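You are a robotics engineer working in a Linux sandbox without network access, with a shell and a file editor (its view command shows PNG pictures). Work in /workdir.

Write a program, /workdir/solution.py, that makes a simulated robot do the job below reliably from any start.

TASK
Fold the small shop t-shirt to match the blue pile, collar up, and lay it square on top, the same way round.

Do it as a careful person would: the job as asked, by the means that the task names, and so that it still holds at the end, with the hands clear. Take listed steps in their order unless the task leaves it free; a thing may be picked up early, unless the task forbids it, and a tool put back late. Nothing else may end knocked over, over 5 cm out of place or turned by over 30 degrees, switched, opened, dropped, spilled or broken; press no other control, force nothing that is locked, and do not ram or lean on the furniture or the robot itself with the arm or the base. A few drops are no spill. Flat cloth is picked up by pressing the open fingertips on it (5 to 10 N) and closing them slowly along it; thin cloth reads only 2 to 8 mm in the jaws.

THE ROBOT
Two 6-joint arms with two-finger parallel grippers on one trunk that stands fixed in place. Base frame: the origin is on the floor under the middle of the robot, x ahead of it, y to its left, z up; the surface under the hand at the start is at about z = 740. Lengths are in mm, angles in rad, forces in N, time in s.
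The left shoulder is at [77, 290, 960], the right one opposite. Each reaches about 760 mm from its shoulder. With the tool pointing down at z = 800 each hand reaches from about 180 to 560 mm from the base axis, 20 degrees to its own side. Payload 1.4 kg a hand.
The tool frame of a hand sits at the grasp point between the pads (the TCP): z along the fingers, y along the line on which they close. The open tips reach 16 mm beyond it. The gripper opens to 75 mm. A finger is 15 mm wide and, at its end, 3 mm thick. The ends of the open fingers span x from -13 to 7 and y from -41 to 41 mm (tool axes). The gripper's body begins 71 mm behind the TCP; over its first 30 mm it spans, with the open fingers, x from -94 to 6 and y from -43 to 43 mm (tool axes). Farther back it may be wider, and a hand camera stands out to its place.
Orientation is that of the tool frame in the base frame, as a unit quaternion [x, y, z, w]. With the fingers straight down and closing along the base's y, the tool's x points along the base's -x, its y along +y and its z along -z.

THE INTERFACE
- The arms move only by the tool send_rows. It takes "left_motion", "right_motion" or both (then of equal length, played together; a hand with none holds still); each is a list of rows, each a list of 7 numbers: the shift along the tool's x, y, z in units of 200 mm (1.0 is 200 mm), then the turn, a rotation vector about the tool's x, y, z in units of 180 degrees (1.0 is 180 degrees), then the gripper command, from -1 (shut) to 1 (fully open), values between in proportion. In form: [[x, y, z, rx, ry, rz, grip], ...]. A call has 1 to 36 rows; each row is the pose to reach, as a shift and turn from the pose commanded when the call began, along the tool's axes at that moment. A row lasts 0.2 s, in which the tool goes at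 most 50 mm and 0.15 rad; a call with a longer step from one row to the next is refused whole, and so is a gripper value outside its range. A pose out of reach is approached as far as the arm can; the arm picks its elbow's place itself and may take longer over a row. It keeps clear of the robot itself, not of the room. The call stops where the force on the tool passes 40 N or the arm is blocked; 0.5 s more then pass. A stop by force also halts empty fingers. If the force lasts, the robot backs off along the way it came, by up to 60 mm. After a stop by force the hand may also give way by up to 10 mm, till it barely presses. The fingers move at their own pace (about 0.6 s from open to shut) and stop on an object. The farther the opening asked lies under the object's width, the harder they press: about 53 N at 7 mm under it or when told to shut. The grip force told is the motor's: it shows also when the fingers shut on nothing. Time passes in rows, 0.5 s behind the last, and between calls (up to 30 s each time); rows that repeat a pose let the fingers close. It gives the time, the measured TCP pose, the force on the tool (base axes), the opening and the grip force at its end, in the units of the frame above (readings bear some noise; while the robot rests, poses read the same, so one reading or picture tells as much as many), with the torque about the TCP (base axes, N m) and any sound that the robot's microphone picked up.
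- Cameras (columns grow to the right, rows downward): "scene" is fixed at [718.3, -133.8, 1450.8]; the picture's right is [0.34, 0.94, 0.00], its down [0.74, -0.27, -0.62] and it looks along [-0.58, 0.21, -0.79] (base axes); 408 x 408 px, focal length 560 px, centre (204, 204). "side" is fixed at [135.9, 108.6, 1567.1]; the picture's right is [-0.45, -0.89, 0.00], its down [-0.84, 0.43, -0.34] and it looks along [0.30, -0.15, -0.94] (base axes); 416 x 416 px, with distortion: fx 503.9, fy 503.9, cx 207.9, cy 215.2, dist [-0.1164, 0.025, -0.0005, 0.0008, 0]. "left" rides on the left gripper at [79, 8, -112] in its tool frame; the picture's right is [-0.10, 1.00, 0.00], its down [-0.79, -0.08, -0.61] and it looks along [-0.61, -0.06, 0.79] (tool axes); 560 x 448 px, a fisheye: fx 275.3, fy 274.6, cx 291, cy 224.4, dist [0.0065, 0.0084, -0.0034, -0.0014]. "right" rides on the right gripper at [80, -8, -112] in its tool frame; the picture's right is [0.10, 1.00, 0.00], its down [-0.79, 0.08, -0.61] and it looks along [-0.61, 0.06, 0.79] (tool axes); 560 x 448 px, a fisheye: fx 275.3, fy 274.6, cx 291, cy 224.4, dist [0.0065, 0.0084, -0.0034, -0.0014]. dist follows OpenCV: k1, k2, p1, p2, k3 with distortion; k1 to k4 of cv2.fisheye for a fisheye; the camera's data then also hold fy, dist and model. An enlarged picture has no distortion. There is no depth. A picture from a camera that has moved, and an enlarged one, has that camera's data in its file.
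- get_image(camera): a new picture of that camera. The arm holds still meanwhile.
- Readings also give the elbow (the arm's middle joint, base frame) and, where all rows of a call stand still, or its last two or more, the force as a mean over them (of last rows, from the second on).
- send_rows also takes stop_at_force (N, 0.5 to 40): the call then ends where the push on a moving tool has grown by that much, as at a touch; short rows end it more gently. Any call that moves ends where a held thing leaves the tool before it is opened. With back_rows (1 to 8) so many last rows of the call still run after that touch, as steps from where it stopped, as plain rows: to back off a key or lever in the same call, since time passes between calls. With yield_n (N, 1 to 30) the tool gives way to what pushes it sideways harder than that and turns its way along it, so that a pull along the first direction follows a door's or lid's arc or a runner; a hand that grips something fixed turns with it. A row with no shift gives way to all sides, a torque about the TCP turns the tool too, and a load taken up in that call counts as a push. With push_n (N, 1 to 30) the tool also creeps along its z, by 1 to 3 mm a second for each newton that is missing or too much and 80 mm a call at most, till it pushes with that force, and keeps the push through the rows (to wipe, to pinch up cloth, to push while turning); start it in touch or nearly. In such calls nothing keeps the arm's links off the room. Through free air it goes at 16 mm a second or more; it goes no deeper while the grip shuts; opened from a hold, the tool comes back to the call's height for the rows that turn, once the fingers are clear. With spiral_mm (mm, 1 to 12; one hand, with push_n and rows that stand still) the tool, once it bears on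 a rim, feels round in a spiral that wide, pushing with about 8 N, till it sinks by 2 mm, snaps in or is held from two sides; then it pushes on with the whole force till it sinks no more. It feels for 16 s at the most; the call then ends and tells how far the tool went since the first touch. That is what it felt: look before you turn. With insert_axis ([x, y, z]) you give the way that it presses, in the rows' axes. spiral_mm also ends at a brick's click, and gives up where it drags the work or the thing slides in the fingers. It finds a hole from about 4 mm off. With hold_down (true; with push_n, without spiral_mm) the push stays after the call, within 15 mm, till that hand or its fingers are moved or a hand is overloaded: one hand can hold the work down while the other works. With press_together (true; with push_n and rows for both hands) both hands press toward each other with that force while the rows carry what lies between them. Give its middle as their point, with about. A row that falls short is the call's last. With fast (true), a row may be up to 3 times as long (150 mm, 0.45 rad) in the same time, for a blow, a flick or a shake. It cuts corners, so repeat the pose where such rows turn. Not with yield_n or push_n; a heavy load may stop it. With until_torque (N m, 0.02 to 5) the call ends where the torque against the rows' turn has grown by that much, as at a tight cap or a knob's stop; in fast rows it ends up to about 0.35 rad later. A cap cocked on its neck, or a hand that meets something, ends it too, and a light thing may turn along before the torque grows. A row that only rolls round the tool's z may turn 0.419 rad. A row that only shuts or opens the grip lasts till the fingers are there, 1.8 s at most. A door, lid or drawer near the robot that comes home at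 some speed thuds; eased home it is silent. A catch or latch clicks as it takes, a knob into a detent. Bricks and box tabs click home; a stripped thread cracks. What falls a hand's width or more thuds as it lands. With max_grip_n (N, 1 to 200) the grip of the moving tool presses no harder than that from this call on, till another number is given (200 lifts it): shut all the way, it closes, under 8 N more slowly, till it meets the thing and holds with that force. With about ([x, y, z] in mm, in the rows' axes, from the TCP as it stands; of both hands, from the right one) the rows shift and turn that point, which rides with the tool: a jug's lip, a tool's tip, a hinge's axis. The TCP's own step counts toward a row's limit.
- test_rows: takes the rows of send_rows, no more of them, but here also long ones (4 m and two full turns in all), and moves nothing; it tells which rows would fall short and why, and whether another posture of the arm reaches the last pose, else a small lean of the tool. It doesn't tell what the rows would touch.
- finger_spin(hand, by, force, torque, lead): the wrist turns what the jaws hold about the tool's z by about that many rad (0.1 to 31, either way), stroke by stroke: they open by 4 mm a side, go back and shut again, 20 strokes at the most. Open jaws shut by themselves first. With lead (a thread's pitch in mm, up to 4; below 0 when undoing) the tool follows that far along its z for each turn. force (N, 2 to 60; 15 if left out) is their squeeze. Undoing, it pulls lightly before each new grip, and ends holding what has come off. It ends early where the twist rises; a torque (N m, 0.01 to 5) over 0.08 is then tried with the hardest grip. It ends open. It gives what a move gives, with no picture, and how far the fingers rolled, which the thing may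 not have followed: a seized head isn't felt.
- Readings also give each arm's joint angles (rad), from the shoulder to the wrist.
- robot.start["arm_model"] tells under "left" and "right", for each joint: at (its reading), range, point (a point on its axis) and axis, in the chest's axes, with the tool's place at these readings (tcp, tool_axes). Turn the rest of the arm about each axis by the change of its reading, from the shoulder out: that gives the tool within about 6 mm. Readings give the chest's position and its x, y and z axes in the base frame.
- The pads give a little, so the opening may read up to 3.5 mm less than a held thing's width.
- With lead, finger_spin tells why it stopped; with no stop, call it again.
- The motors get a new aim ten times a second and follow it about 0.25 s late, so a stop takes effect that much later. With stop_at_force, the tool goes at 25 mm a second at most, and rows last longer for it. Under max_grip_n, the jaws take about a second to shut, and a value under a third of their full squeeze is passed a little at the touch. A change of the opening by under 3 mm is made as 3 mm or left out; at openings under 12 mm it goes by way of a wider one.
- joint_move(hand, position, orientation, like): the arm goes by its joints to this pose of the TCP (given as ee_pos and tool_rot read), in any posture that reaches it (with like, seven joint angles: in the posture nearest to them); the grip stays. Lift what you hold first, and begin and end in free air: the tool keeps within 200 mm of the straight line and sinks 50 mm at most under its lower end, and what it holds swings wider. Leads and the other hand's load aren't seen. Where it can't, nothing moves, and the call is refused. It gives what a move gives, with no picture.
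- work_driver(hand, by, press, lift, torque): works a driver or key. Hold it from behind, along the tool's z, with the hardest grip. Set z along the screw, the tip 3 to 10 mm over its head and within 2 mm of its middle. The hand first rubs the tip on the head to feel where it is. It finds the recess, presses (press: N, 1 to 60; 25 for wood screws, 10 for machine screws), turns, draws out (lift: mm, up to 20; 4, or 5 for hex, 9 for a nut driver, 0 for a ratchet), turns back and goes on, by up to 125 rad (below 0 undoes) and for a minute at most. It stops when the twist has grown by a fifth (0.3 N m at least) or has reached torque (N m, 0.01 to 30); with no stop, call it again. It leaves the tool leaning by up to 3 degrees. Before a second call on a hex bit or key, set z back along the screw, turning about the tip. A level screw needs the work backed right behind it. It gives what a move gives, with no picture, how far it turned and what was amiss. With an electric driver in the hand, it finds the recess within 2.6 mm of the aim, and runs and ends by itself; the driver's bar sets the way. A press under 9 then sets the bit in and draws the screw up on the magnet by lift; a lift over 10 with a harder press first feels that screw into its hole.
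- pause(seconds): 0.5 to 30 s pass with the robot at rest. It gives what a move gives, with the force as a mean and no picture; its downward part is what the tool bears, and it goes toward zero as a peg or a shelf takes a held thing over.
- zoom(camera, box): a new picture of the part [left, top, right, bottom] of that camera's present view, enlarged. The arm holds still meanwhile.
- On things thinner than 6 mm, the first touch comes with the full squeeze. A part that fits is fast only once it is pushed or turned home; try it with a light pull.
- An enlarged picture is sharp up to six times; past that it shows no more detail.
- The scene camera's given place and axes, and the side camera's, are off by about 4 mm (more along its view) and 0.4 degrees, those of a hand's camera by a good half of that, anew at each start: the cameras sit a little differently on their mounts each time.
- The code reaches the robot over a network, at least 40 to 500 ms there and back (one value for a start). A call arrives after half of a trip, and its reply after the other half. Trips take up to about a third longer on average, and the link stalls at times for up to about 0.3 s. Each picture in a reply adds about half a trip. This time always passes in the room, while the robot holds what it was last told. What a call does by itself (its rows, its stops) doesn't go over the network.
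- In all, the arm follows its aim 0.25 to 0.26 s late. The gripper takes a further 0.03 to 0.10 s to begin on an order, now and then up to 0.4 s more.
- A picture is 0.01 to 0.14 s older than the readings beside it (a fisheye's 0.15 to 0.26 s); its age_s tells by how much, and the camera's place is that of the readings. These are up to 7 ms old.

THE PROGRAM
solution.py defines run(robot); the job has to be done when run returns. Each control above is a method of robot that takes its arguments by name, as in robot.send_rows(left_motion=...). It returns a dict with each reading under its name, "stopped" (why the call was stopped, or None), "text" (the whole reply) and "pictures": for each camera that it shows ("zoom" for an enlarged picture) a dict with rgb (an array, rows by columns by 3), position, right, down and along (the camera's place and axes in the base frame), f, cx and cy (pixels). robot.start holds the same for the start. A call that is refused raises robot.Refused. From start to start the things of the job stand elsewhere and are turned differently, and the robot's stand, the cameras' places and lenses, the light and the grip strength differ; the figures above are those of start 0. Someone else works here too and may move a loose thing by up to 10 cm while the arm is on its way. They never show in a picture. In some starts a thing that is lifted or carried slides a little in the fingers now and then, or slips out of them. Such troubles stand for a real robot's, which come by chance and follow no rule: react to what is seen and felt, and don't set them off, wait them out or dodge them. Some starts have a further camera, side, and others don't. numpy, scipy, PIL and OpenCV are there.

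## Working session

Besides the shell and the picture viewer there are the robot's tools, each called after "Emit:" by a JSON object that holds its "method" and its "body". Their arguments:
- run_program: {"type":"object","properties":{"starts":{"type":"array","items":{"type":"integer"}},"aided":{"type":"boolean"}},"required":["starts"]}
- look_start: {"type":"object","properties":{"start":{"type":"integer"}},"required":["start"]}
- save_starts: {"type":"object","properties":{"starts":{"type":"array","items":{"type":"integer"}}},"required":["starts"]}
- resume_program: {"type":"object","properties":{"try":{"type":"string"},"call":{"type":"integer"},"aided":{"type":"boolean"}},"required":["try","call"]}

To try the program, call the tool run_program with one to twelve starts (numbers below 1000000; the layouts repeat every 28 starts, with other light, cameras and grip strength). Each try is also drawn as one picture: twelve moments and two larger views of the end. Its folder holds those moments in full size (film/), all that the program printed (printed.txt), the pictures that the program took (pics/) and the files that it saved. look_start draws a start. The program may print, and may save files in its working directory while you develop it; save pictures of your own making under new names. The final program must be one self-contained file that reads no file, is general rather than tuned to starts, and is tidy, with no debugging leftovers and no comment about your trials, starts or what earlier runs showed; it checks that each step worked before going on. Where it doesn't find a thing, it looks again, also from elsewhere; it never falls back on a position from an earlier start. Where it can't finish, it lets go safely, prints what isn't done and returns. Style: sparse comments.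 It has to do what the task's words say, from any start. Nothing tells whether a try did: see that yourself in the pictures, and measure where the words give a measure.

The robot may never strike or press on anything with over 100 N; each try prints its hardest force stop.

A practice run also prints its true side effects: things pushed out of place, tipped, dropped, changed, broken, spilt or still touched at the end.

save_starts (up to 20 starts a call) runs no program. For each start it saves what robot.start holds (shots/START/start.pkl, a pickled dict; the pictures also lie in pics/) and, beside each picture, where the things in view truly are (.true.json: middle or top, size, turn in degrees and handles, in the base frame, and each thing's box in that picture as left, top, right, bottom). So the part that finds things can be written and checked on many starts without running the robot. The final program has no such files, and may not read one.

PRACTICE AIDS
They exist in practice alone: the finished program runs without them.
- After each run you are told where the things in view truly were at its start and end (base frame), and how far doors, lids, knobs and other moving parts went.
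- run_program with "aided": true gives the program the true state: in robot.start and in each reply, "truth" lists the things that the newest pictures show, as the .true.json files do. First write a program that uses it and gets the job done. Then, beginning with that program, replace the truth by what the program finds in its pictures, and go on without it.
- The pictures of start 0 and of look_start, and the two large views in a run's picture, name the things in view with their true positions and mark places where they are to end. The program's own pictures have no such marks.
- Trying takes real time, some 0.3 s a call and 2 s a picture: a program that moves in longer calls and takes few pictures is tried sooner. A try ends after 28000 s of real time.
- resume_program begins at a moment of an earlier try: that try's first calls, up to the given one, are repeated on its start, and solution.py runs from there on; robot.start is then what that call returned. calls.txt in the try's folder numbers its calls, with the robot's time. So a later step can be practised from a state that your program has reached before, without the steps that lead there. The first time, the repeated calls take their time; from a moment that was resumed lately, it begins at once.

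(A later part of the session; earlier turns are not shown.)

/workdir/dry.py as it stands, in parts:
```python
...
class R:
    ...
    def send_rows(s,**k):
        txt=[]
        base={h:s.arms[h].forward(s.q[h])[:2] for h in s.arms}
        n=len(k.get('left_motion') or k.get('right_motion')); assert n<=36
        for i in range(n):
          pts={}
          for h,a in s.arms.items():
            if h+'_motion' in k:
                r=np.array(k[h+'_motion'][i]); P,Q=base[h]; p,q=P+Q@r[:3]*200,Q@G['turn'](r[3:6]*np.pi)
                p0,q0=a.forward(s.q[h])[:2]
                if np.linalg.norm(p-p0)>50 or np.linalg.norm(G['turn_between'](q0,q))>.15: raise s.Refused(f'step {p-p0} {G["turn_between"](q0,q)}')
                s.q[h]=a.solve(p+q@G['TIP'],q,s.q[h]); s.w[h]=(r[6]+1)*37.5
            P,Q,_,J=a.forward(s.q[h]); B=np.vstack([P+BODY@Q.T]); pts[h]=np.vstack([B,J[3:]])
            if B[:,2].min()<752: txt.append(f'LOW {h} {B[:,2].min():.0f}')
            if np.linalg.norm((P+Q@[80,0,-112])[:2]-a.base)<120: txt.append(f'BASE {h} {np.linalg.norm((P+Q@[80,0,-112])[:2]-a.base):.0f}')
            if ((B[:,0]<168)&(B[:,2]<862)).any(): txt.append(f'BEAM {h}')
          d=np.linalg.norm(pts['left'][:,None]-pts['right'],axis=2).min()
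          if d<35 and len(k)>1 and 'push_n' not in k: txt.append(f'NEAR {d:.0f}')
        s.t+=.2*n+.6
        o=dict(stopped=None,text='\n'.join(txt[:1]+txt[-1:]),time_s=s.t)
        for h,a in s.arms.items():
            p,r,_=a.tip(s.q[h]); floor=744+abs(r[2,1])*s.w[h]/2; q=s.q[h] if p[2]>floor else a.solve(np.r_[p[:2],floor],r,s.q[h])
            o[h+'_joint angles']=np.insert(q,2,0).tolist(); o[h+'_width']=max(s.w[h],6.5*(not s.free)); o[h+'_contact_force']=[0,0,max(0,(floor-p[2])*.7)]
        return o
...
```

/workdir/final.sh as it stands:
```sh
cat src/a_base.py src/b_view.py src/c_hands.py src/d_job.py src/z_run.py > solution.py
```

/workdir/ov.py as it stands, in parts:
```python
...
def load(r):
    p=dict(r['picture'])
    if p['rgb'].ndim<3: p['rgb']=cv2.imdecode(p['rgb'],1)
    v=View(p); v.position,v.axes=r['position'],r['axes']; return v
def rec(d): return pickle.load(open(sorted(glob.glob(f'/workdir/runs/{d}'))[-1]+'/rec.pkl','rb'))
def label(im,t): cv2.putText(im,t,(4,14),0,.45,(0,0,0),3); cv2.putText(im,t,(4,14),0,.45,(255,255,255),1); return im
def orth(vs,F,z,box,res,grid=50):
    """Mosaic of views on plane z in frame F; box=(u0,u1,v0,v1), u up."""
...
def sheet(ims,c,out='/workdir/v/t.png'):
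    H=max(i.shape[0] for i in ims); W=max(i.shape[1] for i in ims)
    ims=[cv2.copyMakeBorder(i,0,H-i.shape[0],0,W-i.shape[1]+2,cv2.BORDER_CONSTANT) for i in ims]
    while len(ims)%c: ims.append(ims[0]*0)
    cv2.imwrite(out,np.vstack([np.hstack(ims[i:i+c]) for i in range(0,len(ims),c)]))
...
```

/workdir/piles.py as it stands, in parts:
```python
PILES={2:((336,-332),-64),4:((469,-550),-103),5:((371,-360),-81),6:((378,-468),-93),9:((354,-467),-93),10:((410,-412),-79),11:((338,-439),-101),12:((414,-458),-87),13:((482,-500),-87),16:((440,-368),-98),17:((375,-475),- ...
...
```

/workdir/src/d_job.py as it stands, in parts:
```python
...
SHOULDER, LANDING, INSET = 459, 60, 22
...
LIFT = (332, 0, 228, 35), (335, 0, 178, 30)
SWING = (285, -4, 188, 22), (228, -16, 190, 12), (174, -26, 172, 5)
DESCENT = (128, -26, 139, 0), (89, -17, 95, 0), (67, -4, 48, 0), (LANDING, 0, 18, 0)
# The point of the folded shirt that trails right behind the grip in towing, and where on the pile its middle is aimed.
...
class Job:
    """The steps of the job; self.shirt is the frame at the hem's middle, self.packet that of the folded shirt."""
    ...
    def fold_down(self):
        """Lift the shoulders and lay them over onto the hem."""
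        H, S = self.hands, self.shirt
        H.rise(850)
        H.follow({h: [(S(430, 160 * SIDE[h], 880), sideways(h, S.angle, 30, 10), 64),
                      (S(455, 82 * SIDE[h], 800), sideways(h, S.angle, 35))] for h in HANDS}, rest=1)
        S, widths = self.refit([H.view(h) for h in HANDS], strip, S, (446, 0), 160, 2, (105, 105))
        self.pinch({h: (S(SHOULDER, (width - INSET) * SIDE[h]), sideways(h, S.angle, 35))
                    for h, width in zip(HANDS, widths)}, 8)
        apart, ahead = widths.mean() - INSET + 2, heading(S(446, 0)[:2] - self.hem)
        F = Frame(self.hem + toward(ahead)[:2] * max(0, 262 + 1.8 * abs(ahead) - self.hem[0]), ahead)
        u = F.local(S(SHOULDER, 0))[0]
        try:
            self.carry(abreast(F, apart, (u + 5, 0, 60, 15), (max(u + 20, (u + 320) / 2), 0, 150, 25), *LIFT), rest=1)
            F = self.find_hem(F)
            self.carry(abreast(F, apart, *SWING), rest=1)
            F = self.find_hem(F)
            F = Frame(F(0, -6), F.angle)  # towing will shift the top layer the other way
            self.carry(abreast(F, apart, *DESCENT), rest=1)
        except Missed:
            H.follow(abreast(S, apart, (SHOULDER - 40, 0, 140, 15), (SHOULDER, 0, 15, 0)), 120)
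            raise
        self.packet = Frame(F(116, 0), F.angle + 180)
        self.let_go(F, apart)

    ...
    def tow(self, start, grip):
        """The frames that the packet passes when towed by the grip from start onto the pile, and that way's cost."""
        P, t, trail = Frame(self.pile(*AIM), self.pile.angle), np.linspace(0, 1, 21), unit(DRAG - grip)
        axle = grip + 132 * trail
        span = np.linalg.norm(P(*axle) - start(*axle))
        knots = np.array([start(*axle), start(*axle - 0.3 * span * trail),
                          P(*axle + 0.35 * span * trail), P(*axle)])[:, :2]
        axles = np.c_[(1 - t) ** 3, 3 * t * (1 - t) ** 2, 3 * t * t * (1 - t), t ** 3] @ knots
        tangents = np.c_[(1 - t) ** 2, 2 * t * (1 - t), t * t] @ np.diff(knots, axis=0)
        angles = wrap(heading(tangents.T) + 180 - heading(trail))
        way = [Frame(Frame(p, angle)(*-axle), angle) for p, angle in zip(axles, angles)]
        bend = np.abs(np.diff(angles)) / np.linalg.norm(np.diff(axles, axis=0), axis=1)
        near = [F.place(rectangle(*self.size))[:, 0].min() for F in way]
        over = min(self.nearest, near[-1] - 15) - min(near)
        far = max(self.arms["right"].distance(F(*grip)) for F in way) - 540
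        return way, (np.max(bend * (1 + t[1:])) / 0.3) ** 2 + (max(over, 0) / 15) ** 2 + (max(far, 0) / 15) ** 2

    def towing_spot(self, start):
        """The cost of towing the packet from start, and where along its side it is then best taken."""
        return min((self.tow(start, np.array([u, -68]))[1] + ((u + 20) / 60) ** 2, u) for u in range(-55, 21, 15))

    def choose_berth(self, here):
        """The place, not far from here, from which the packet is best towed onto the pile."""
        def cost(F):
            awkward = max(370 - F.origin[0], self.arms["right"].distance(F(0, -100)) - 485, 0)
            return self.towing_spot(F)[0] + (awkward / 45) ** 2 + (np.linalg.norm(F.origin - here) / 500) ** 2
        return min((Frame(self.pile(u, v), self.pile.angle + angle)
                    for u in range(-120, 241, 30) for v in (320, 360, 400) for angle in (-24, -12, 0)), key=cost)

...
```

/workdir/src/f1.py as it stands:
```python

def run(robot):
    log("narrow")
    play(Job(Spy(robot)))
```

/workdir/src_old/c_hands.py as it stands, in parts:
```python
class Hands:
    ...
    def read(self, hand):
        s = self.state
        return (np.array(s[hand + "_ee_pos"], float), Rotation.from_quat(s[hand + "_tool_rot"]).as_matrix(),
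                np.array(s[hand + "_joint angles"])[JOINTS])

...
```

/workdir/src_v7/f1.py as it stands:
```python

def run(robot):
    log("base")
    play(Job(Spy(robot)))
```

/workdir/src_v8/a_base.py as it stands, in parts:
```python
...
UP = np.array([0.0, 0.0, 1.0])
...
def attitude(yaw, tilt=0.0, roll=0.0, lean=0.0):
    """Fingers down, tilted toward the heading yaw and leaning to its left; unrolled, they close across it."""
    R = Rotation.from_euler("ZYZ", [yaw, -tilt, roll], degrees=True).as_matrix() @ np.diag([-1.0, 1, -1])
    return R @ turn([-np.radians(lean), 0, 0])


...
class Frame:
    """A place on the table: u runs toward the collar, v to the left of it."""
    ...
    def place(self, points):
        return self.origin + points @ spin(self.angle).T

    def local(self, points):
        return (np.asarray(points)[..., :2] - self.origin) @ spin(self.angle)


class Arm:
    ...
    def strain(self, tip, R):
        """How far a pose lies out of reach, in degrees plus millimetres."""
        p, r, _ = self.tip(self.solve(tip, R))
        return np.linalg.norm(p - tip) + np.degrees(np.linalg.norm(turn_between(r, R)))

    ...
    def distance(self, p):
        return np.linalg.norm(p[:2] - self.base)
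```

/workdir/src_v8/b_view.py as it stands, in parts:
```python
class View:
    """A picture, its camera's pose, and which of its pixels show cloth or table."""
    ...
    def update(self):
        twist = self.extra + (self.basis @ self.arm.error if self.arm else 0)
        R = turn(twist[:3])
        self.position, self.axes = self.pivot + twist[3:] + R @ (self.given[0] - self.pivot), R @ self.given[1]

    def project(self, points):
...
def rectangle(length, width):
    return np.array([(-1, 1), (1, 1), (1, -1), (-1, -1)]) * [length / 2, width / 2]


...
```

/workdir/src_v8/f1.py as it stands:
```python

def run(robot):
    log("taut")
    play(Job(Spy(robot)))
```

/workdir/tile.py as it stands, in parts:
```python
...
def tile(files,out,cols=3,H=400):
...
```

View /workdir/v/t.png

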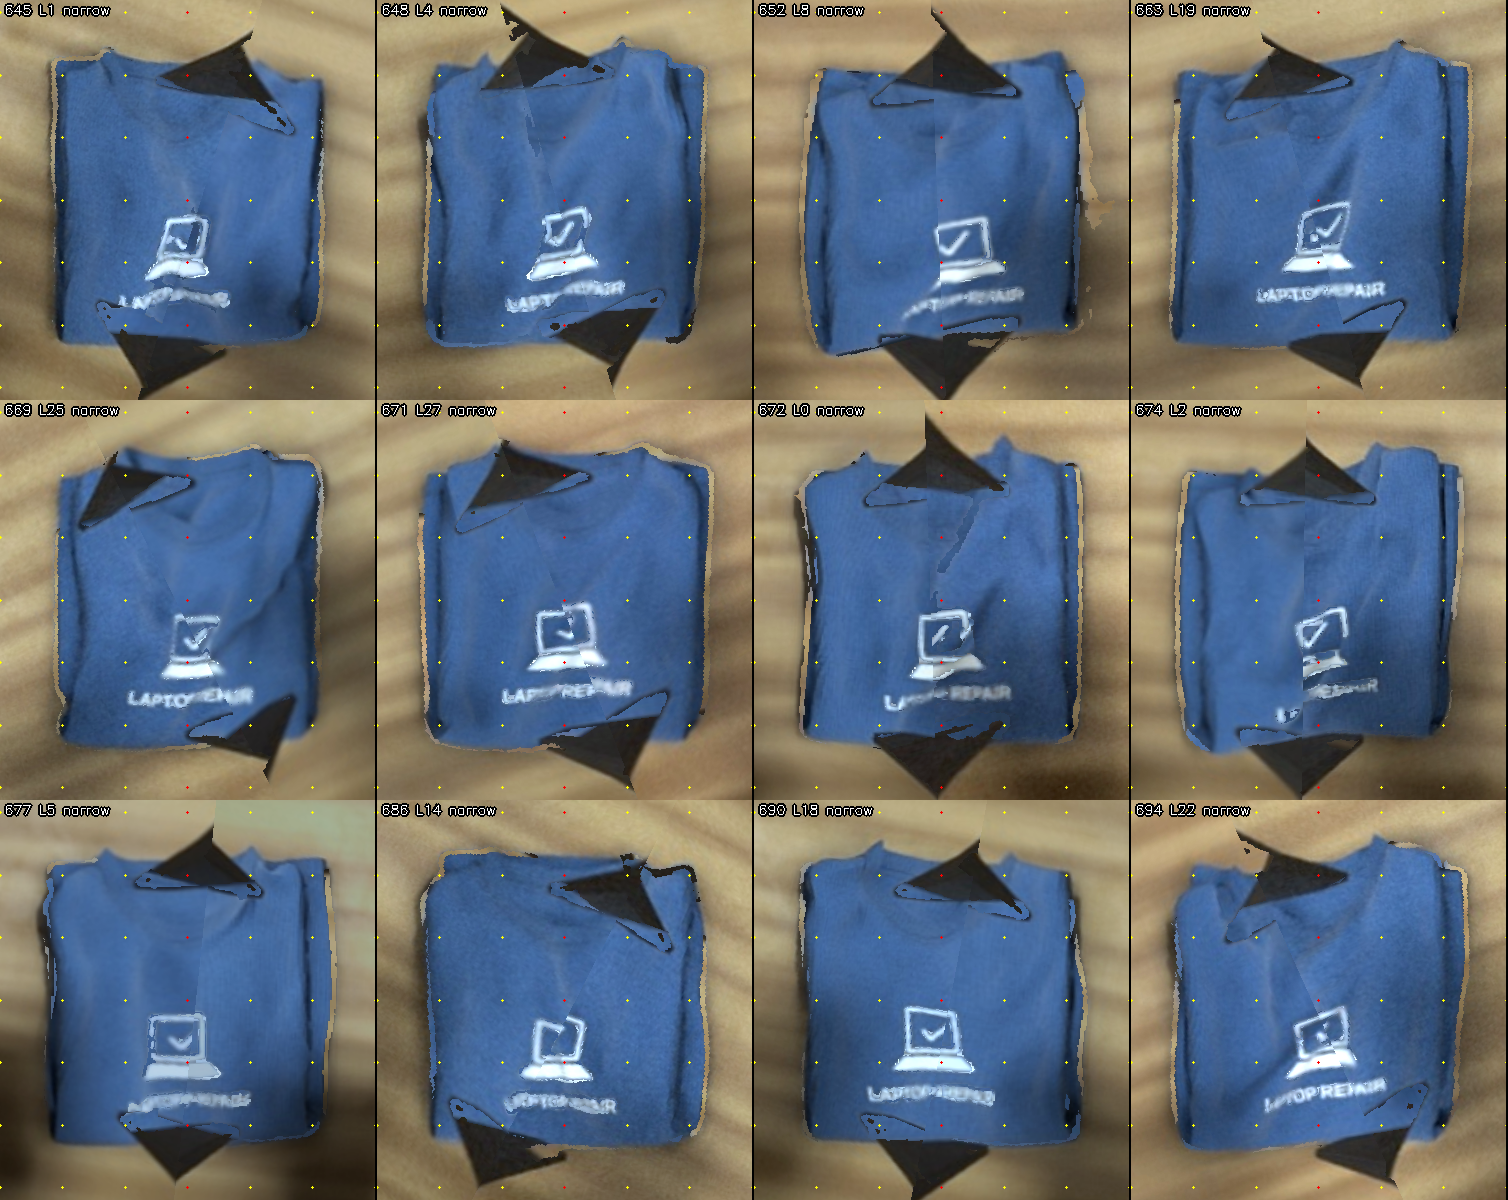

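```bash
cd /workdir && cat berth.py; cat beam.py | head -30; cat piles.py
```

```text
import pickle,sys
exec(''.join(open(f'src/{f}.py').read() for f in ['a_base','b_view','c_hands','d_job']))
from piles import PILES
class Rb: start=pickle.load(open('runs/073_start671/start.pkl','rb'))
J=Job(Rb); J.size=np.array([234.,210]); J.nearest=220; arm=J.arms['right']
for L,(c,y) in sorted(PILES.items(),key=lambda t:t[1][0][0]):
    J.pile=P=Frame(c,y+90); yy=max(c[1]+430,-60); F=J.choose_berth((420,yy)); K=Frame((np.clip(F.origin[0],400,450),yy),F.angle)
    p=F(J.towing_spot(F)[1],-115,752); R=attitude(F.angle+4,max(arm.distance(p)-440,0)/6,lean=33); p=p+25.5*R[:,1]
    print(L,'berth',F.origin.round(),round(F.angle),P.local(F.origin).round(),'cost %.2f %d'%J.towing_spot(F),'reach',round(arm.distance(p)),'strain %.0f %.0f'%(arm.strain(p,R),arm.strain(p+100*UP,R)),'| direct %.2f %d'%J.towing_spot(K))
import pickle,json,time
exec(open('src/a_base.py').read()+open('src/b_view.py').read())
from tile import tile
ims=[]
for s,c in ((7,'scene'),(9,'scene'),(11,'scene'),(12,'scene'),(4,'scene'),(3,'side')):
    st=pickle.load(open(f'shots/{s}/start.pkl','rb')); v=View(st['pictures'][c]); im=cv2.resize(v.picture['rgb'],None,fx=2,fy=2)[:,:,::-1].copy()
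    im=np.uint8(255*(im/255.)**.6)
    for x,z,col in ((120,890,(0,0,255)),(120,830,(0,255,0)),(-120,890,(255,0,0))):
        u,w=v.project(np.array([[x,y,z] for y in range(-400,401,20)]))
        for a,b in zip(u,w): cv2.circle(im,(int(2*a),int(2*b)),2,col,-1)
    ims.append(im)
tile(ims,'v/t.png',3,440)
PILES={2:((336,-332),-64),4:((469,-550),-103),5:((371,-360),-81),6:((378,-468),-93),9:((354,-467),-93),10:((410,-412),-79),11:((338,-439),-101),12:((414,-458),-87),13:((482,-500),-87),16:((440,-368),-98),17:((375,-475),-78),18:((316,-448),-77)}
PILES.update({0:((320,-364),-66),1:((424,-450),-70),3:((462,-398),-114),7:((553,-400),-82),8:((442,-535),-88),14:((424,-470),-61),15:((416,-401),-114),19:((534,-435),-108),22:((314,-455),-109),24:((373,-378),-81),25:((496,-420),-118),27:((510,-421),-115)})
```

```bash
cd /workdir && python3 - <<'E'
from ov import *
# overhead map of the near table edge for some layouts
ims=[]
for n in (672,674,690,677,686,645):
    R=pickle.load(open(f'/workdir/runs/077_start{n}/rec.pkl','rb'))
    vs=[load(r) for r in R if r['tag'] in('8','10')]
    ims.append(label(orth(vs,Frame((0,0),0),740,(50,600,-650,150),1.6,50),str(n)))
sheet(ims,3)
E
```

```text
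(no output)
```

View /workdir/v/t.png

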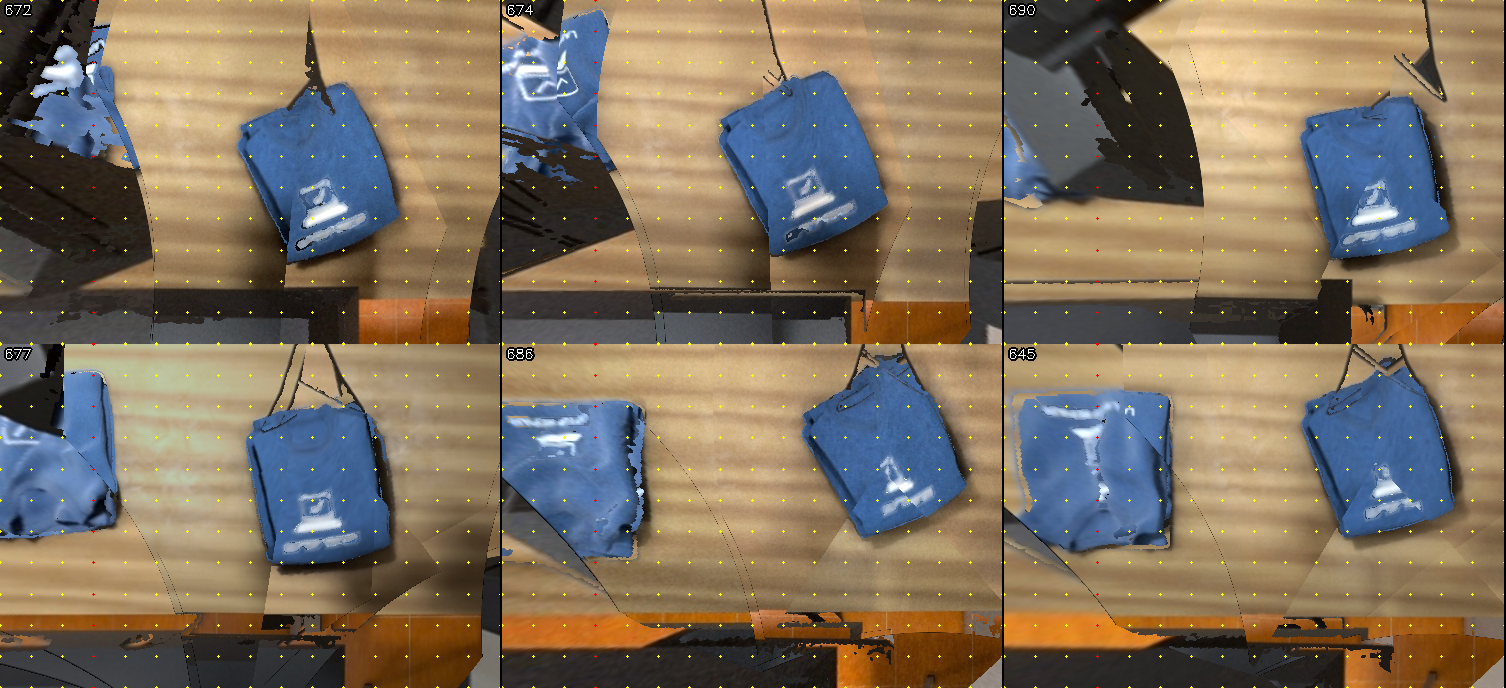

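```bash
cd /workdir && cat > berth2.py <<'E'
import pickle,sys
exec(''.join(open(f'src/{f}.py').read() for f in ['a_base','b_view','c_hands','d_job']))
from piles import PILES
PILES.update({21:((332,-329),-84),23:((336,-504),-74),26:((371,-593),-107)})
class Rb: start=pickle.load(open('runs/073_start671/start.pkl','rb'))
J=Job(Rb); J.size=np.array([234.,210]); arm=J.arms['right']
for L,(c,y) in sorted(PILES.items(),key=lambda t:t[1][1]):
    J.nearest=190 if c[0]<400 else 215
    J.pile=P=Frame(c,y+90); yy=max(c[1]+430,-60); F=J.choose_berth((420,yy)); K=Frame((np.clip(F.origin[0],400,450),yy),F.angle)
    draw=J.towing_spot(K)[0] > J.towing_spot(F)[0] + 0.25
    S=F if draw else K; u=J.towing_spot(S)[1]
    p=S(u,-115,752); R=attitude(S.angle+4,max(arm.distance(p)-440,0)/6,lean=33); p=p+25.5*R[:,1]
    way=J.tow(S,np.array([u,-68]))[0]; g=np.array([W(u,-68) for W in way]); near=min(W.place(rectangle(*J.size))[:,0].min() for W in way)
    ax=np.array([W(0,64) for W in way]); bend=np.abs(np.diff([W.angle for W in way]))/np.linalg.norm(np.diff(ax,axis=0),axis=1)
    print(f'{L:2} pile {c} {y+90:3} berth',F.origin.round(),f'{F.angle:4.0f}',P.local(F.origin).round(),'cost %.2f %3d'%J.towing_spot(F),'| direct %.2f %3d'%J.towing_spot(K),'DRAW' if draw else '    ',f'shift {np.linalg.norm(F.origin-K.origin):3.0f} reach',round(arm.distance(p)),'strain %.0f %.0f'%(arm.strain(p,R),arm.strain(p+100*UP,R)),f'near {near:.0f} gripx {g[:,0].min():.0f} dmin {min(map(arm.distance,g)):.0f} bend {bend.max():.2f} {bend[-5:].mean():.2f}')
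E
python3 berth2.py
```

```text
25 pile (496, -420) -28 berth [ 593. -109.]  -28 [-60. 320.] cost 0.26   5 | direct 2.04  20 DRAW shift 186 reach 502 strain 0 0 near 349 gripx 475 dmin 456 bend 0.06 0.03
27 pile (510, -421) -25 berth [ 591. -106.]  -25 [-60. 320.] cost 0.26   5 | direct 1.81  20 DRAW shift 182 reach 504 strain 0 0 near 366 gripx 492 dmin 472 bend 0.06 0.03
 3 pile (462, -398) -24 berth [554. -45.]  -24 [-60. 360.] cost 0.19   5 | direct 0.82  20 DRAW shift 129 reach 488 strain 0 0 near 319 gripx 446 dmin 418 bend 0.03 0.02
15 pile (416, -401) -24 berth [562. -72.]  -24 [  0. 360.] cost 0.07 -10 | direct 0.46  20 DRAW shift 151 reach 476 strain 0 0 near 273 gripx 386 dmin 366 bend 0.04 0.02
22 pile (314, -455) -19 berth [444. -77.]  -19 [ -0. 400.] cost 0.06 -10 | direct 0.12 -10      shift  52 reach 392 strain 0 0 near 176 gripx 290 dmin 296 bend 0.06 0.04
19 pile (534, -435) -18 berth [ 576. -112.]  -18 [-60. 320.] cost 0.26   5 | direct 1.19  20 DRAW shift 165 reach 498 strain 0 0 near 398 gripx 525 dmin 494 bend 0.06 0.03
26 pile (371, -593) -17 berth [ 488. -210.]  -17 [ -0. 400.] cost 0.06 -10 | direct 0.17   5      shift 155 reach 395 strain 0 0 near 236 gripx 363 dmin 350 bend 0.00 0.00
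 4 pile (469, -550) -13 berth [ 559. -160.]  -13 [ -0. 400.] cost 0.06 -10 | direct 0.40   5 DRAW shift 148 reach 469 strain 0 0 near 339 gripx 452 dmin 455 bend 0.03 0.02
11 pile (338, -439) -11 berth [503. -64.]  -11 [ 90. 400.] cost 0.01 -25 | direct 0.05 -10      shift  76 reach 413 strain 0 0 near 211 gripx 323 dmin 299 bend 0.03 0.02
16 pile (440, -368)  -8 berth [496.  28.]   -8 [  0. 400.] cost 0.06 -10 | direct 0.19   5      shift  57 reach 466 strain 0 0 near 312 gripx 439 dmin 379 bend 0.02 0.01
 6 pile (378, -468)  -3 berth [489. -73.]   -3 [ 90. 400.] cost 0.01 -25 | direct 0.16 -10      shift  52 reach 410 strain 0 0 near 262 gripx 372 dmin 328 bend 0.07 0.04
 9 pile (354, -467)  -3 berth [465. -72.]   -3 [ 90. 400.] cost 0.01 -25 | direct 0.04 -25      shift  38 reach 397 strain 0 0 near 240 gripx 334 dmin 324 bend 0.03 0.02
 8 pile (442, -535)   2 berth [ 518. -132.]    2 [ 90. 400.] cost 0.01 -25 | direct 0.04 -10      shift  99 reach 409 strain 0 0 near 329 gripx 439 dmin 379 bend 0.02 0.01
12 pile (414, -458)   3 berth [483. -54.]    3 [ 90. 400.] cost 0.01 -25 | direct 0.11 -25      shift  42 reach 409 strain 0 0 near 301 gripx 402 dmin 370 bend 0.06 0.04
13 pile (482, -500)   3 berth [ 461. -101.]    3 [  0. 400.] cost 0.06 -10 | direct 0.08 -10      shift  42 reach 410 strain 0 0 near 328 gripx 444 dmin 405 bend 0.05 0.03
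21 pile (332, -329)   6 berth [380.  78.]    6 [ 90. 400.] cost 0.01 -25 | direct 0.07 -25      shift  31 reach 445 strain 0 0 near 214 gripx 324 dmin 267 bend 0.05 0.03
 7 pile (553, -400)   8 berth [497.  -4.]    8 [ -0. 400.] cost 0.06 -10 | direct 0.29   5      shift  58 reach 470 strain 0 0 near 320 gripx 464 dmin 450 bend 0.04 0.02
 5 pile (371, -360)   9 berth [397.  49.]    9 [ 90. 400.] cost 0.01 -25 | direct 0.01 -25      shift  21 reach 427 strain 0 0 near 249 gripx 366 dmin 309 bend 0.02 0.01
24 pile (373, -378)   9 berth [399.  31.]    9 [ 90. 400.] cost 0.01 -25 | direct 0.01 -25      shift  21 reach 416 strain 0 0 near 251 gripx 368 dmin 312 bend 0.01 0.01
10 pile (410, -412)  11 berth [422.  -2.]   11 [ 90. 400.] cost 0.01 -25 | direct 0.01 -25      shift  20 reach 417 strain 0 0 near 285 gripx 406 dmin 346 bend 0.01 0.01
17 pile (375, -475)  12 berth [380. -65.]   12 [ 90. 400.] cost 0.01 -25 | direct 0.08 -25      shift  28 reach 369 strain 0 0 near 248 gripx 367 dmin 311 bend 0.06 0.03
18 pile (316, -448)  13 berth [372. -25.]   13 [150. 400.] cost 0.11 -40 | direct 0.16 -40      shift  29 reach 369 strain 0 0 near 188 gripx 302 dmin 266 bend 0.05 0.03
23 pile (336, -504)  16 berth [370. -78.]   16 [150. 400.] cost 0.11 -40 | direct 0.17 -40      shift  35 reach 354 strain 0 0 near 204 gripx 326 dmin 288 bend 0.05 0.03
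 1 pile (424, -450)  20 berth [372. -43.]   20 [ 90. 400.] cost 0.01 -25 | direct 0.16 -25      shift  37 reach 392 strain 0 0 near 254 gripx 397 dmin 338 bend 0.08 0.05
 0 pile (320, -364)  24 berth [377.  99.]    0 [240. 400.] cost 0.29 -40 | direct 0.54 -55      shift  41 reach 393 strain 0 0 near 180 gripx 307 dmin 254 bend 0.12 0.02
 2 pile (336, -332)  26 berth [376. 133.]    2 [240. 400.] cost 0.29 -40 | direct 0.54 -55 DRAW shift  42 reach 438 strain 0 0 near 189 gripx 312 dmin 258 bend 0.06 0.06
14 pile (424, -470)  29 berth [381. -82.]   29 [150. 360.] cost 0.13 -40 | direct 0.25 -40      shift  47 reach 383 strain 0 0 near 247 gripx 396 dmin 337 bend 0.08 0.04
```

```bash
cd /workdir && cp -r src src_v9 && python3 - <<'E'
p='src/d_job.py'; s=open(p).read()
s=s.replace("over = min(self.nearest, near[-1] - 15) - min(near)","over = min(self.nearest - 25, near[-1] - 40) - min(near)")
s=s.replace("+ ((u + 20) / 60) ** 2, u) for u in range(-55, 21, 15))","+ (u / 30) ** 2, u) for u in range(-40, 21, 10))")
s=s.replace("max(370 - F.origin[0],","max(350 - F.origin[0],")
s=s.replace("for angle in (-24, -12, 0))","for angle in (-36, -24, -12, 0))")
open(p,'w').write(s)
E
time python3 berth2.py
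```

```text
25 pile (496, -420) -28 berth [ 593. -109.]  -28 [-60. 320.] cost 0.11  10 | direct 2.04  20 DRAW shift 186 reach 506 strain 0 0 near 349 gripx 479 dmin 455 bend 0.01 0.01
27 pile (510, -421) -25 berth [ 591. -106.]  -25 [-60. 320.] cost 0.11  10 | direct 1.81  20 DRAW shift 182 reach 508 strain 0 0 near 366 gripx 497 dmin 468 bend 0.01 0.01
 3 pile (462, -398) -24 berth [565. -93.]  -24 [-30. 320.] cost 0.01   0 | direct 0.82  20 DRAW shift 170 reach 480 strain 0 0 near 319 gripx 441 dmin 415 bend 0.02 0.01
15 pile (416, -401) -24 berth [551. -23.]  -24 [-30. 400.] cost 0.00   0 | direct 0.46  20 DRAW shift 114 reach 490 strain 0 0 near 273 gripx 395 dmin 371 bend 0.01 0.00
22 pile (314, -455) -19 berth [416. -67.]  -19 [-30. 400.] cost 0.00   0 | direct 0.00   0      shift  42 reach 374 strain 0 0 near 176 gripx 299 dmin 285 bend 0.01 0.01
19 pile (534, -435) -18 berth [560. -65.]  -18 [-90. 360.] cost 0.17  10 | direct 1.19  20 DRAW shift 125 reach 498 strain 0 0 near 398 gripx 530 dmin 489 bend 0.05 0.03
26 pile (371, -593) -17 berth [ 459. -202.]  -17 [-30. 400.] cost 0.00   0 | direct 0.05   0      shift 142 reach 392 strain 0 0 near 236 gripx 359 dmin 355 bend 0.04 0.03
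 4 pile (469, -550) -13 berth [ 530. -154.]  -13 [-30. 400.] cost 0.00   0 | direct 0.18  10      shift 123 reach 405 strain 0 0 near 312 gripx 444 dmin 402 bend 0.05 0.03
11 pile (338, -439) -11 berth [385. -41.]  -11 [-30. 400.] cost 0.00   0 | direct 0.03   0      shift  35 reach 378 strain 0 0 near 211 gripx 333 dmin 290 bend 0.03 0.02
16 pile (440, -368)  -8 berth [466.  32.]   -8 [-30. 400.] cost 0.00   0 | direct 0.02   0      shift  34 reach 462 strain 0 0 near 318 gripx 439 dmin 386 bend 0.03 0.02
 6 pile (378, -468)  -3 berth [369. -67.]   -3 [-30. 400.] cost 0.00   0 | direct 0.13 -10      shift  42 reach 365 strain 0 0 near 264 gripx 373 dmin 327 bend 0.03 0.02
 9 pile (354, -467)  -3 berth [345. -66.]   -3 [-30. 400.] cost 0.00   0 | direct 0.12 -10      shift  62 reach 366 strain 0 0 near 240 gripx 349 dmin 304 bend 0.02 0.01
 8 pile (442, -535)   2 berth [ 398. -136.]    2 [-30. 400.] cost 0.00   0 | direct 0.02   0      shift  76 reach 372 strain 0 0 near 279 gripx 402 dmin 354 bend 0.03 0.02
12 pile (414, -458)   3 berth [363. -60.]    3 [-30. 400.] cost 0.00   0 | direct 0.11 -10      shift  49 reach 378 strain 0 0 near 278 gripx 394 dmin 347 bend 0.01 0.01
13 pile (482, -500)   3 berth [ 431. -102.]    3 [-30. 400.] cost 0.00   0 | direct 0.01   0      shift  42 reach 402 strain 0 0 near 309 gripx 435 dmin 391 bend 0.02 0.01
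21 pile (332, -329)   6 berth [350.  75.]  -18 [ 60. 400.] cost 0.22 -10 | direct 0.56 -20 DRAW shift  56 reach 383 strain 0 0 near 201 gripx 312 dmin 261 bend 0.10 0.04
 7 pile (553, -400)   8 berth [468.  -8.]    8 [-30. 400.] cost 0.00   0 | direct 0.00   0      shift  42 reach 466 strain 0 0 near 320 gripx 459 dmin 454 bend 0.01 0.01
 5 pile (371, -360)   9 berth [344.   0.]   -3 [ 30. 360.] cost 0.15 -10 | direct 0.48 -20 DRAW shift  89 reach 339 strain 0 0 near 222 gripx 331 dmin 295 bend 0.06 0.02
24 pile (373, -378)   9 berth [346. -18.]   -3 [ 30. 360.] cost 0.15 -10 | direct 0.48 -20 DRAW shift  88 reach 330 strain 0 0 near 224 gripx 333 dmin 295 bend 0.06 0.02
10 pile (410, -412)  11 berth [363. -14.]   11 [ 30. 400.] cost 0.15 -10 | direct 0.45 -20 DRAW shift  49 reach 365 strain 0 0 near 228 gripx 366 dmin 326 bend 0.04 0.02
17 pile (375, -475)  12 berth [351. -71.]  -12 [ 60. 400.] cost 0.22 -10 | direct 0.54 -20 DRAW shift  56 reach 295 strain 0 0 near 214 gripx 327 dmin 275 bend 0.10 0.04
18 pile (316, -448)  13 berth [343. -31.]  -11 [120. 400.] cost 0.59 -20 | direct 1.17 -30 DRAW shift  59 reach 304 strain 0 0 near 185 gripx 295 dmin 236 bend 0.07 0.06
23 pile (336, -504)  16 berth [341. -86.]   -8 [120. 400.] cost 0.59 -20 | direct 1.17 -30 DRAW shift  65 reach 276 strain 0 0 near 195 gripx 305 dmin 245 bend 0.07 0.06
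 1 pile (424, -450)  20 berth [ 343. -139.]    8 [ 30. 320.] cost 0.15 -10 | direct 0.70 -20 DRAW shift 132 reach 292 strain 0 0 near 212 gripx 342 dmin 297 bend 0.05 0.03
 0 pile (320, -364)  24 berth [349.  87.]  -12 [210. 400.] cost 1.30 -30 | direct 2.14 -30 DRAW shift  55 reach 385 strain 0 0 near 169 gripx 284 dmin 232 bend 0.10 0.08
 2 pile (336, -332)  26 berth [349. 120.]  -10 [210. 400.] cost 1.30 -30 | direct 2.14 -40 DRAW shift  55 reach 412 strain 0 0 near 178 gripx 293 dmin 249 bend 0.10 0.08
14 pile (424, -470)  29 berth [ 348. -146.]    5 [ 90. 320.] cost 0.64 -20 | direct 1.31 -30 DRAW shift 119 reach 281 strain 0 0 near 220 gripx 334 dmin 285 bend 0.10 0.06
real	0m24.570s
user	0m24.685s
sys	0m0.064s
```

```bash
cd /workdir && sed -i 's/max(350 - F.origin\[0\],/max(315 - F.origin[0],/' src/d_job.py && python3 berth2.py | tail -17
```

```text
 6 pile (378, -468)  -3 berth [369. -67.]   -3 [-30. 400.] cost 0.00   0 | direct 0.13 -10      shift  42 reach 365 strain 0 0 near 264 gripx 373 dmin 327 bend 0.03 0.02
 9 pile (354, -467)  -3 berth [345. -66.]   -3 [-30. 400.] cost 0.00   0 | direct 0.12 -10      shift  62 reach 366 strain 0 0 near 240 gripx 349 dmin 304 bend 0.02 0.01
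 8 pile (442, -535)   2 berth [ 398. -136.]    2 [-30. 400.] cost 0.00   0 | direct 0.02   0      shift  76 reach 372 strain 0 0 near 279 gripx 402 dmin 354 bend 0.03 0.02
12 pile (414, -458)   3 berth [363. -60.]    3 [-30. 400.] cost 0.00   0 | direct 0.11 -10      shift  49 reach 378 strain 0 0 near 278 gripx 394 dmin 347 bend 0.01 0.01
13 pile (482, -500)   3 berth [ 431. -102.]    3 [-30. 400.] cost 0.00   0 | direct 0.01   0      shift  42 reach 402 strain 0 0 near 309 gripx 435 dmin 391 bend 0.02 0.01
21 pile (332, -329)   6 berth [320.  72.]    6 [ 30. 400.] cost 0.15 -10 | direct 0.70 -20 DRAW shift  85 reach 379 strain 0 0 near 193 gripx 317 dmin 265 bend 0.04 0.02
 7 pile (553, -400)   8 berth [468.  -8.]    8 [-30. 400.] cost 0.00   0 | direct 0.00   0      shift  42 reach 466 strain 0 0 near 320 gripx 459 dmin 454 bend 0.01 0.01
 5 pile (371, -360)   9 berth [308.  35.]   -3 [ -0. 400.] cost 0.07   0 | direct 0.48 -20 DRAW shift  98 reach 342 strain 0 0 near 186 gripx 305 dmin 284 bend 0.04 0.04
24 pile (373, -378)   9 berth [310.  17.]   -3 [ -0. 400.] cost 0.07   0 | direct 0.48 -20 DRAW shift  96 reach 331 strain 0 0 near 188 gripx 307 dmin 282 bend 0.04 0.04
10 pile (410, -412)  11 berth [334. -19.]   -1 [ -0. 400.] cost 0.07   0 | direct 0.34 -10 DRAW shift  76 reach 329 strain 0 0 near 215 gripx 332 dmin 305 bend 0.04 0.04
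17 pile (375, -475)  12 berth [321. -78.]   12 [ 30. 400.] cost 0.15 -10 | direct 0.73 -20 DRAW shift  85 reach 299 strain 0 0 near 185 gripx 326 dmin 281 bend 0.04 0.02
18 pile (316, -448)  13 berth [314. -38.]  -23 [ 90. 400.] cost 0.37 -10 | direct 1.07 -20 DRAW shift  89 reach 274 strain 0 0 near 160 gripx 272 dmin 217 bend 0.13 0.07
23 pile (336, -504)  16 berth [312. -95.]  -20 [ 90. 400.] cost 0.37 -10 | direct 1.05 -20 DRAW shift  94 reach 242 strain 0 0 near 165 gripx 278 dmin 222 bend 0.13 0.07
 1 pile (424, -450)  20 berth [ 329. -101.]    8 [ 30. 360.] cost 0.15 -10 | direct 0.70 -20 DRAW shift 108 reach 290 strain 0 0 near 199 gripx 329 dmin 294 bend 0.06 0.02
 0 pile (320, -364)  24 berth [294.  62.]  -12 [150. 400.] cost 0.75 -20 | direct 2.14 -30 DRAW shift 106 reach 337 strain 0 0 near 152 gripx 258 dmin 221 bend 0.11 0.08
 2 pile (336, -332)  26 berth [295.  93.]  -10 [150. 400.] cost 0.75 -20 | direct 2.14 -40 DRAW shift 105 reach 364 strain 0 0 near 158 gripx 263 dmin 240 bend 0.11 0.08
14 pile (424, -470)  29 berth [ 321. -161.]    5 [ 60. 320.] cost 0.50 -10 | direct 1.31 -30 DRAW shift 144 reach 262 strain 0 0 near 196 gripx 317 dmin 267 bend 0.09 0.09
```

```bash
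cd /workdir && python3 - <<'E'
p='src/d_job.py'; s=open(p).read()
s=s.replace("SWING = (285, -4, 188, 22), (228, -16, 190, 12), (174, -26, 172, 5)","SWING = (285, -3, 188, 22), (228, -13, 190, 12), (174, -21, 172, 5)")
s=s.replace("DESCENT = (128, -26, 139, 0), (89, -17, 95, 0), (67, -4, 48, 0), (LANDING, 0, 18, 0)","DESCENT = (128, -21, 139, 0), (89, -12, 95, 0), (67, 0, 48, 0), (LANDING, 0, 18, 0)")
s=s.replace("F = Frame(F(0, -6), F.angle)","F = Frame(F(0, -8), F.angle)")
open(p,'w').write(s)
E
sed -i 's/log("narrow")/log("central")/' src/f1.py; python3 build.py f1; cat /tmp/ls; sh dryall.sh 2>&1 | tail -40
```

```text
0 1 2 3 5 6 7 8 10 11 12 14 15 16 17 18 19 21 22 23 24 26
0 11   >> 131 ['BEAM right', 'BEAM right']
0 11   >> 132 ['BEAM right', 'BEAM right']
0 11   >> 133 ['BEAM right', 'BEAM right']
0 11   >> 134 ['BEAM right', 'BEAM right']
0 11   >> 135 ['BEAM right', 'BEAM right']
0 11   >> 136 ['BEAM right', 'BEAM right']
2 11   >> 132 ['BEAM right', 'BEAM right']
2 11   >> 133 ['BEAM right', 'BEAM right']
2 11   >> 134 ['BEAM right', 'BEAM right']
2 11   >> 135 ['BEAM right', 'BEAM right']
2 11   >> 136 ['BEAM right', 'BEAM right']
2 11   >> 137 ['BEAM right', 'BEAM right']
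18 11   >> 137 ['BASE right 118', 'BASE right 116']
18 11   >> 139 ['BEAM right', 'BEAM right']
18 11   >> 140 ['BEAM right', 'BEAM right']
18 11   >> 141 ['BEAM right', 'BEAM right']
18 11   >> 142 ['BEAM right', 'BEAM right']
18 11   >> 143 ['BEAM right', 'BEAM right']
23 11   >> 138 ['BASE right 115', 'BASE right 117']
23 11   >> 140 ['BEAM right', 'BEAM right']
23 11   >> 141 ['BEAM right', 'BEAM right']
23 11   >> 142 ['BEAM right', 'BEAM right']
23 11   >> 143 ['BEAM right', 'BEAM right']
23 11   >> 144 ['BEAM right', 'BEAM right']
```

```bash
cd /workdir && sed -i "s/txt.append(f'BEAM {h}')/txt.append(f'BEAM {h} {B[B[:,2]<862][B[B[:,2]<862][:,0].argmin()].round()} tip {(P+Q@G[\"TIP\"]).round()}')/" dry.py && for s in 0 18; do python3 dry.py $s | sed -n '/== 11/,/== 12/p' | grep -E ">>|grip"; done; grep -n "beam" -i src/*.py | head
```

```text
  >> 131 ['BEAM right [151. -85. 851.] tip [260. -21. 765.]', 'BEAM right [151. -85. 851.] tip [260. -21. 765.]']
  >> 132 ['BEAM right [151. -85. 846.] tip [260. -21. 760.]', 'BEAM right [151. -85. 841.] tip [260. -21. 755.]']
  >> 133 ['BEAM right [151. -85. 838.] tip [260. -21. 752.]', 'BEAM right [ 149. -101.  859.] tip [260. -21. 748.]']
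  >> 134 ['BEAM right [ 149. -101.  857.] tip [260. -21. 746.]', 'BEAM right [ 149. -101.  855.] tip [260. -21. 744.]']
  >> 135 ['BEAM right [ 149. -101.  856.] tip [260. -21. 744.]', 'BEAM right [ 149. -101.  856.] tip [260. -21. 744.]']
  >> 136 ['BEAM right [150. -98. 859.] tip [261. -18. 747.]', 'BEAM right [150. -95. 862.] tip [262. -15. 750.]']
  >> 137 ['BEAM right [154. -75. 837.] tip [262. -11. 751.]', 'BEAM right [155. -72. 838.] tip [263.  -8. 752.]']
  >> 138 ['BEAM right [155. -68. 838.] tip [264.  -4. 752.]', 'BEAM right [156. -65. 839.] tip [265.  -1. 753.]']
  >> 139 ['BEAM right [156. -65. 837.] tip [265.  -1. 751.]', 'BEAM right [154. -81. 855.] tip [265.  -1. 744.]']
  grip [-21. -73.] size [230. 212.] before true (0,0)@-90.0 size 1x1 neck [ 0. -0.] hem [ 0. -0.  0. -0.] z 0 top 0
  >> 140 ['BEAM right [154. -67. 849.] tip [265.  -6. 762.]', 'BEAM right [154. -67. 849.] tip [265.  -6. 762.]']
  >> 137 ['BASE right 118', 'BASE right 116']
  >> 139 ['BEAM right [ 149. -165.  851.] tip [ 267. -120.  765.]', 'BEAM right [ 149. -165.  851.] tip [ 267. -120.  765.]']
  >> 140 ['BEAM right [ 149. -165.  846.] tip [ 267. -120.  760.]', 'BEAM right [ 149. -165.  841.] tip [ 267. -120.  755.]']
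  >> 141 ['BEAM right [ 149. -165.  838.] tip [ 267. -120.  752.]', 'BEAM right [ 143. -180.  860.] tip [ 267. -120.  748.]']
  >> 142 ['BEAM right [ 143. -180.  858.] tip [ 267. -120.  746.]', 'BEAM right [ 143. -180.  856.] tip [ 267. -120.  744.]']
  >> 143 ['BEAM right [ 143. -180.  856.] tip [ 267. -120.  744.]', 'BEAM right [ 143. -180.  856.] tip [ 267. -120.  744.]']
  >> 144 ['BEAM right [ 145. -177.  859.] tip [ 268. -117.  747.]', 'BEAM right [ 146. -174.  862.] tip [ 269. -114.  750.]']
  >> 145 ['BEAM right [ 153. -155.  837.] tip [ 271. -111.  751.]', 'BEAM right [ 154. -152.  838.] tip [ 272. -108.  752.]']
  >> 146 ['BEAM right [ 156. -148.  839.] tip [ 273. -104.  752.]', 'BEAM right [ 157. -145.  839.] tip [ 275. -101.  753.]']
  >> 147 ['BEAM right [ 157. -145.  837.] tip [ 275. -101.  751.]', 'BEAM right [ 152. -161.  855.] tip [ 275. -101.  744.]']
  grip [-11. -73.] size [230. 212.] before true (0,0)@-90.0 size 1x1 neck [ 0. -0.] hem [ 0. -0.  0. -0.] z 0 top 0
  >> 148 ['BEAM right [ 156. -147.  844.] tip [ 275. -105.  758.]', 'BEAM right [ 155. -148.  858.] tip [ 275. -109.  771.]']
```

```bash
cd /workdir && python3 - <<'E'
exec(open('src/a_base.py').read()+open('src/b_view.py').read())
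import pickle
from tile import tile
ims=[]
for s,c in ((0,'scene'),(2,'scene'),(18,'scene'),(23,'scene'),(1,'scene'),(7,'scene')):
    st=pickle.load(open(f'shots/{s}/start.pkl','rb')); v=View(st['pictures'][c]); im=cv2.resize(v.picture['rgb'],None,fx=2,fy=2)[:,:,::-1].copy()
    im=np.uint8(255*(im/255.)**.6)
    for x,z,col in ((150,850,(0,0,255)),(150,790,(0,255,0)),(120,890,(255,0,0)),(168,862,(0,255,255))):
        u,w=v.project(np.array([[x,y,z] for y in range(-400,401,20)]))
        for a,b in zip(u,w): cv2.circle(im,(int(2*a),int(2*b)),2,col,-1)
    ims.append(im)
tile(ims,'v/t.png',3,520)
E
```

```text
(no output)
```

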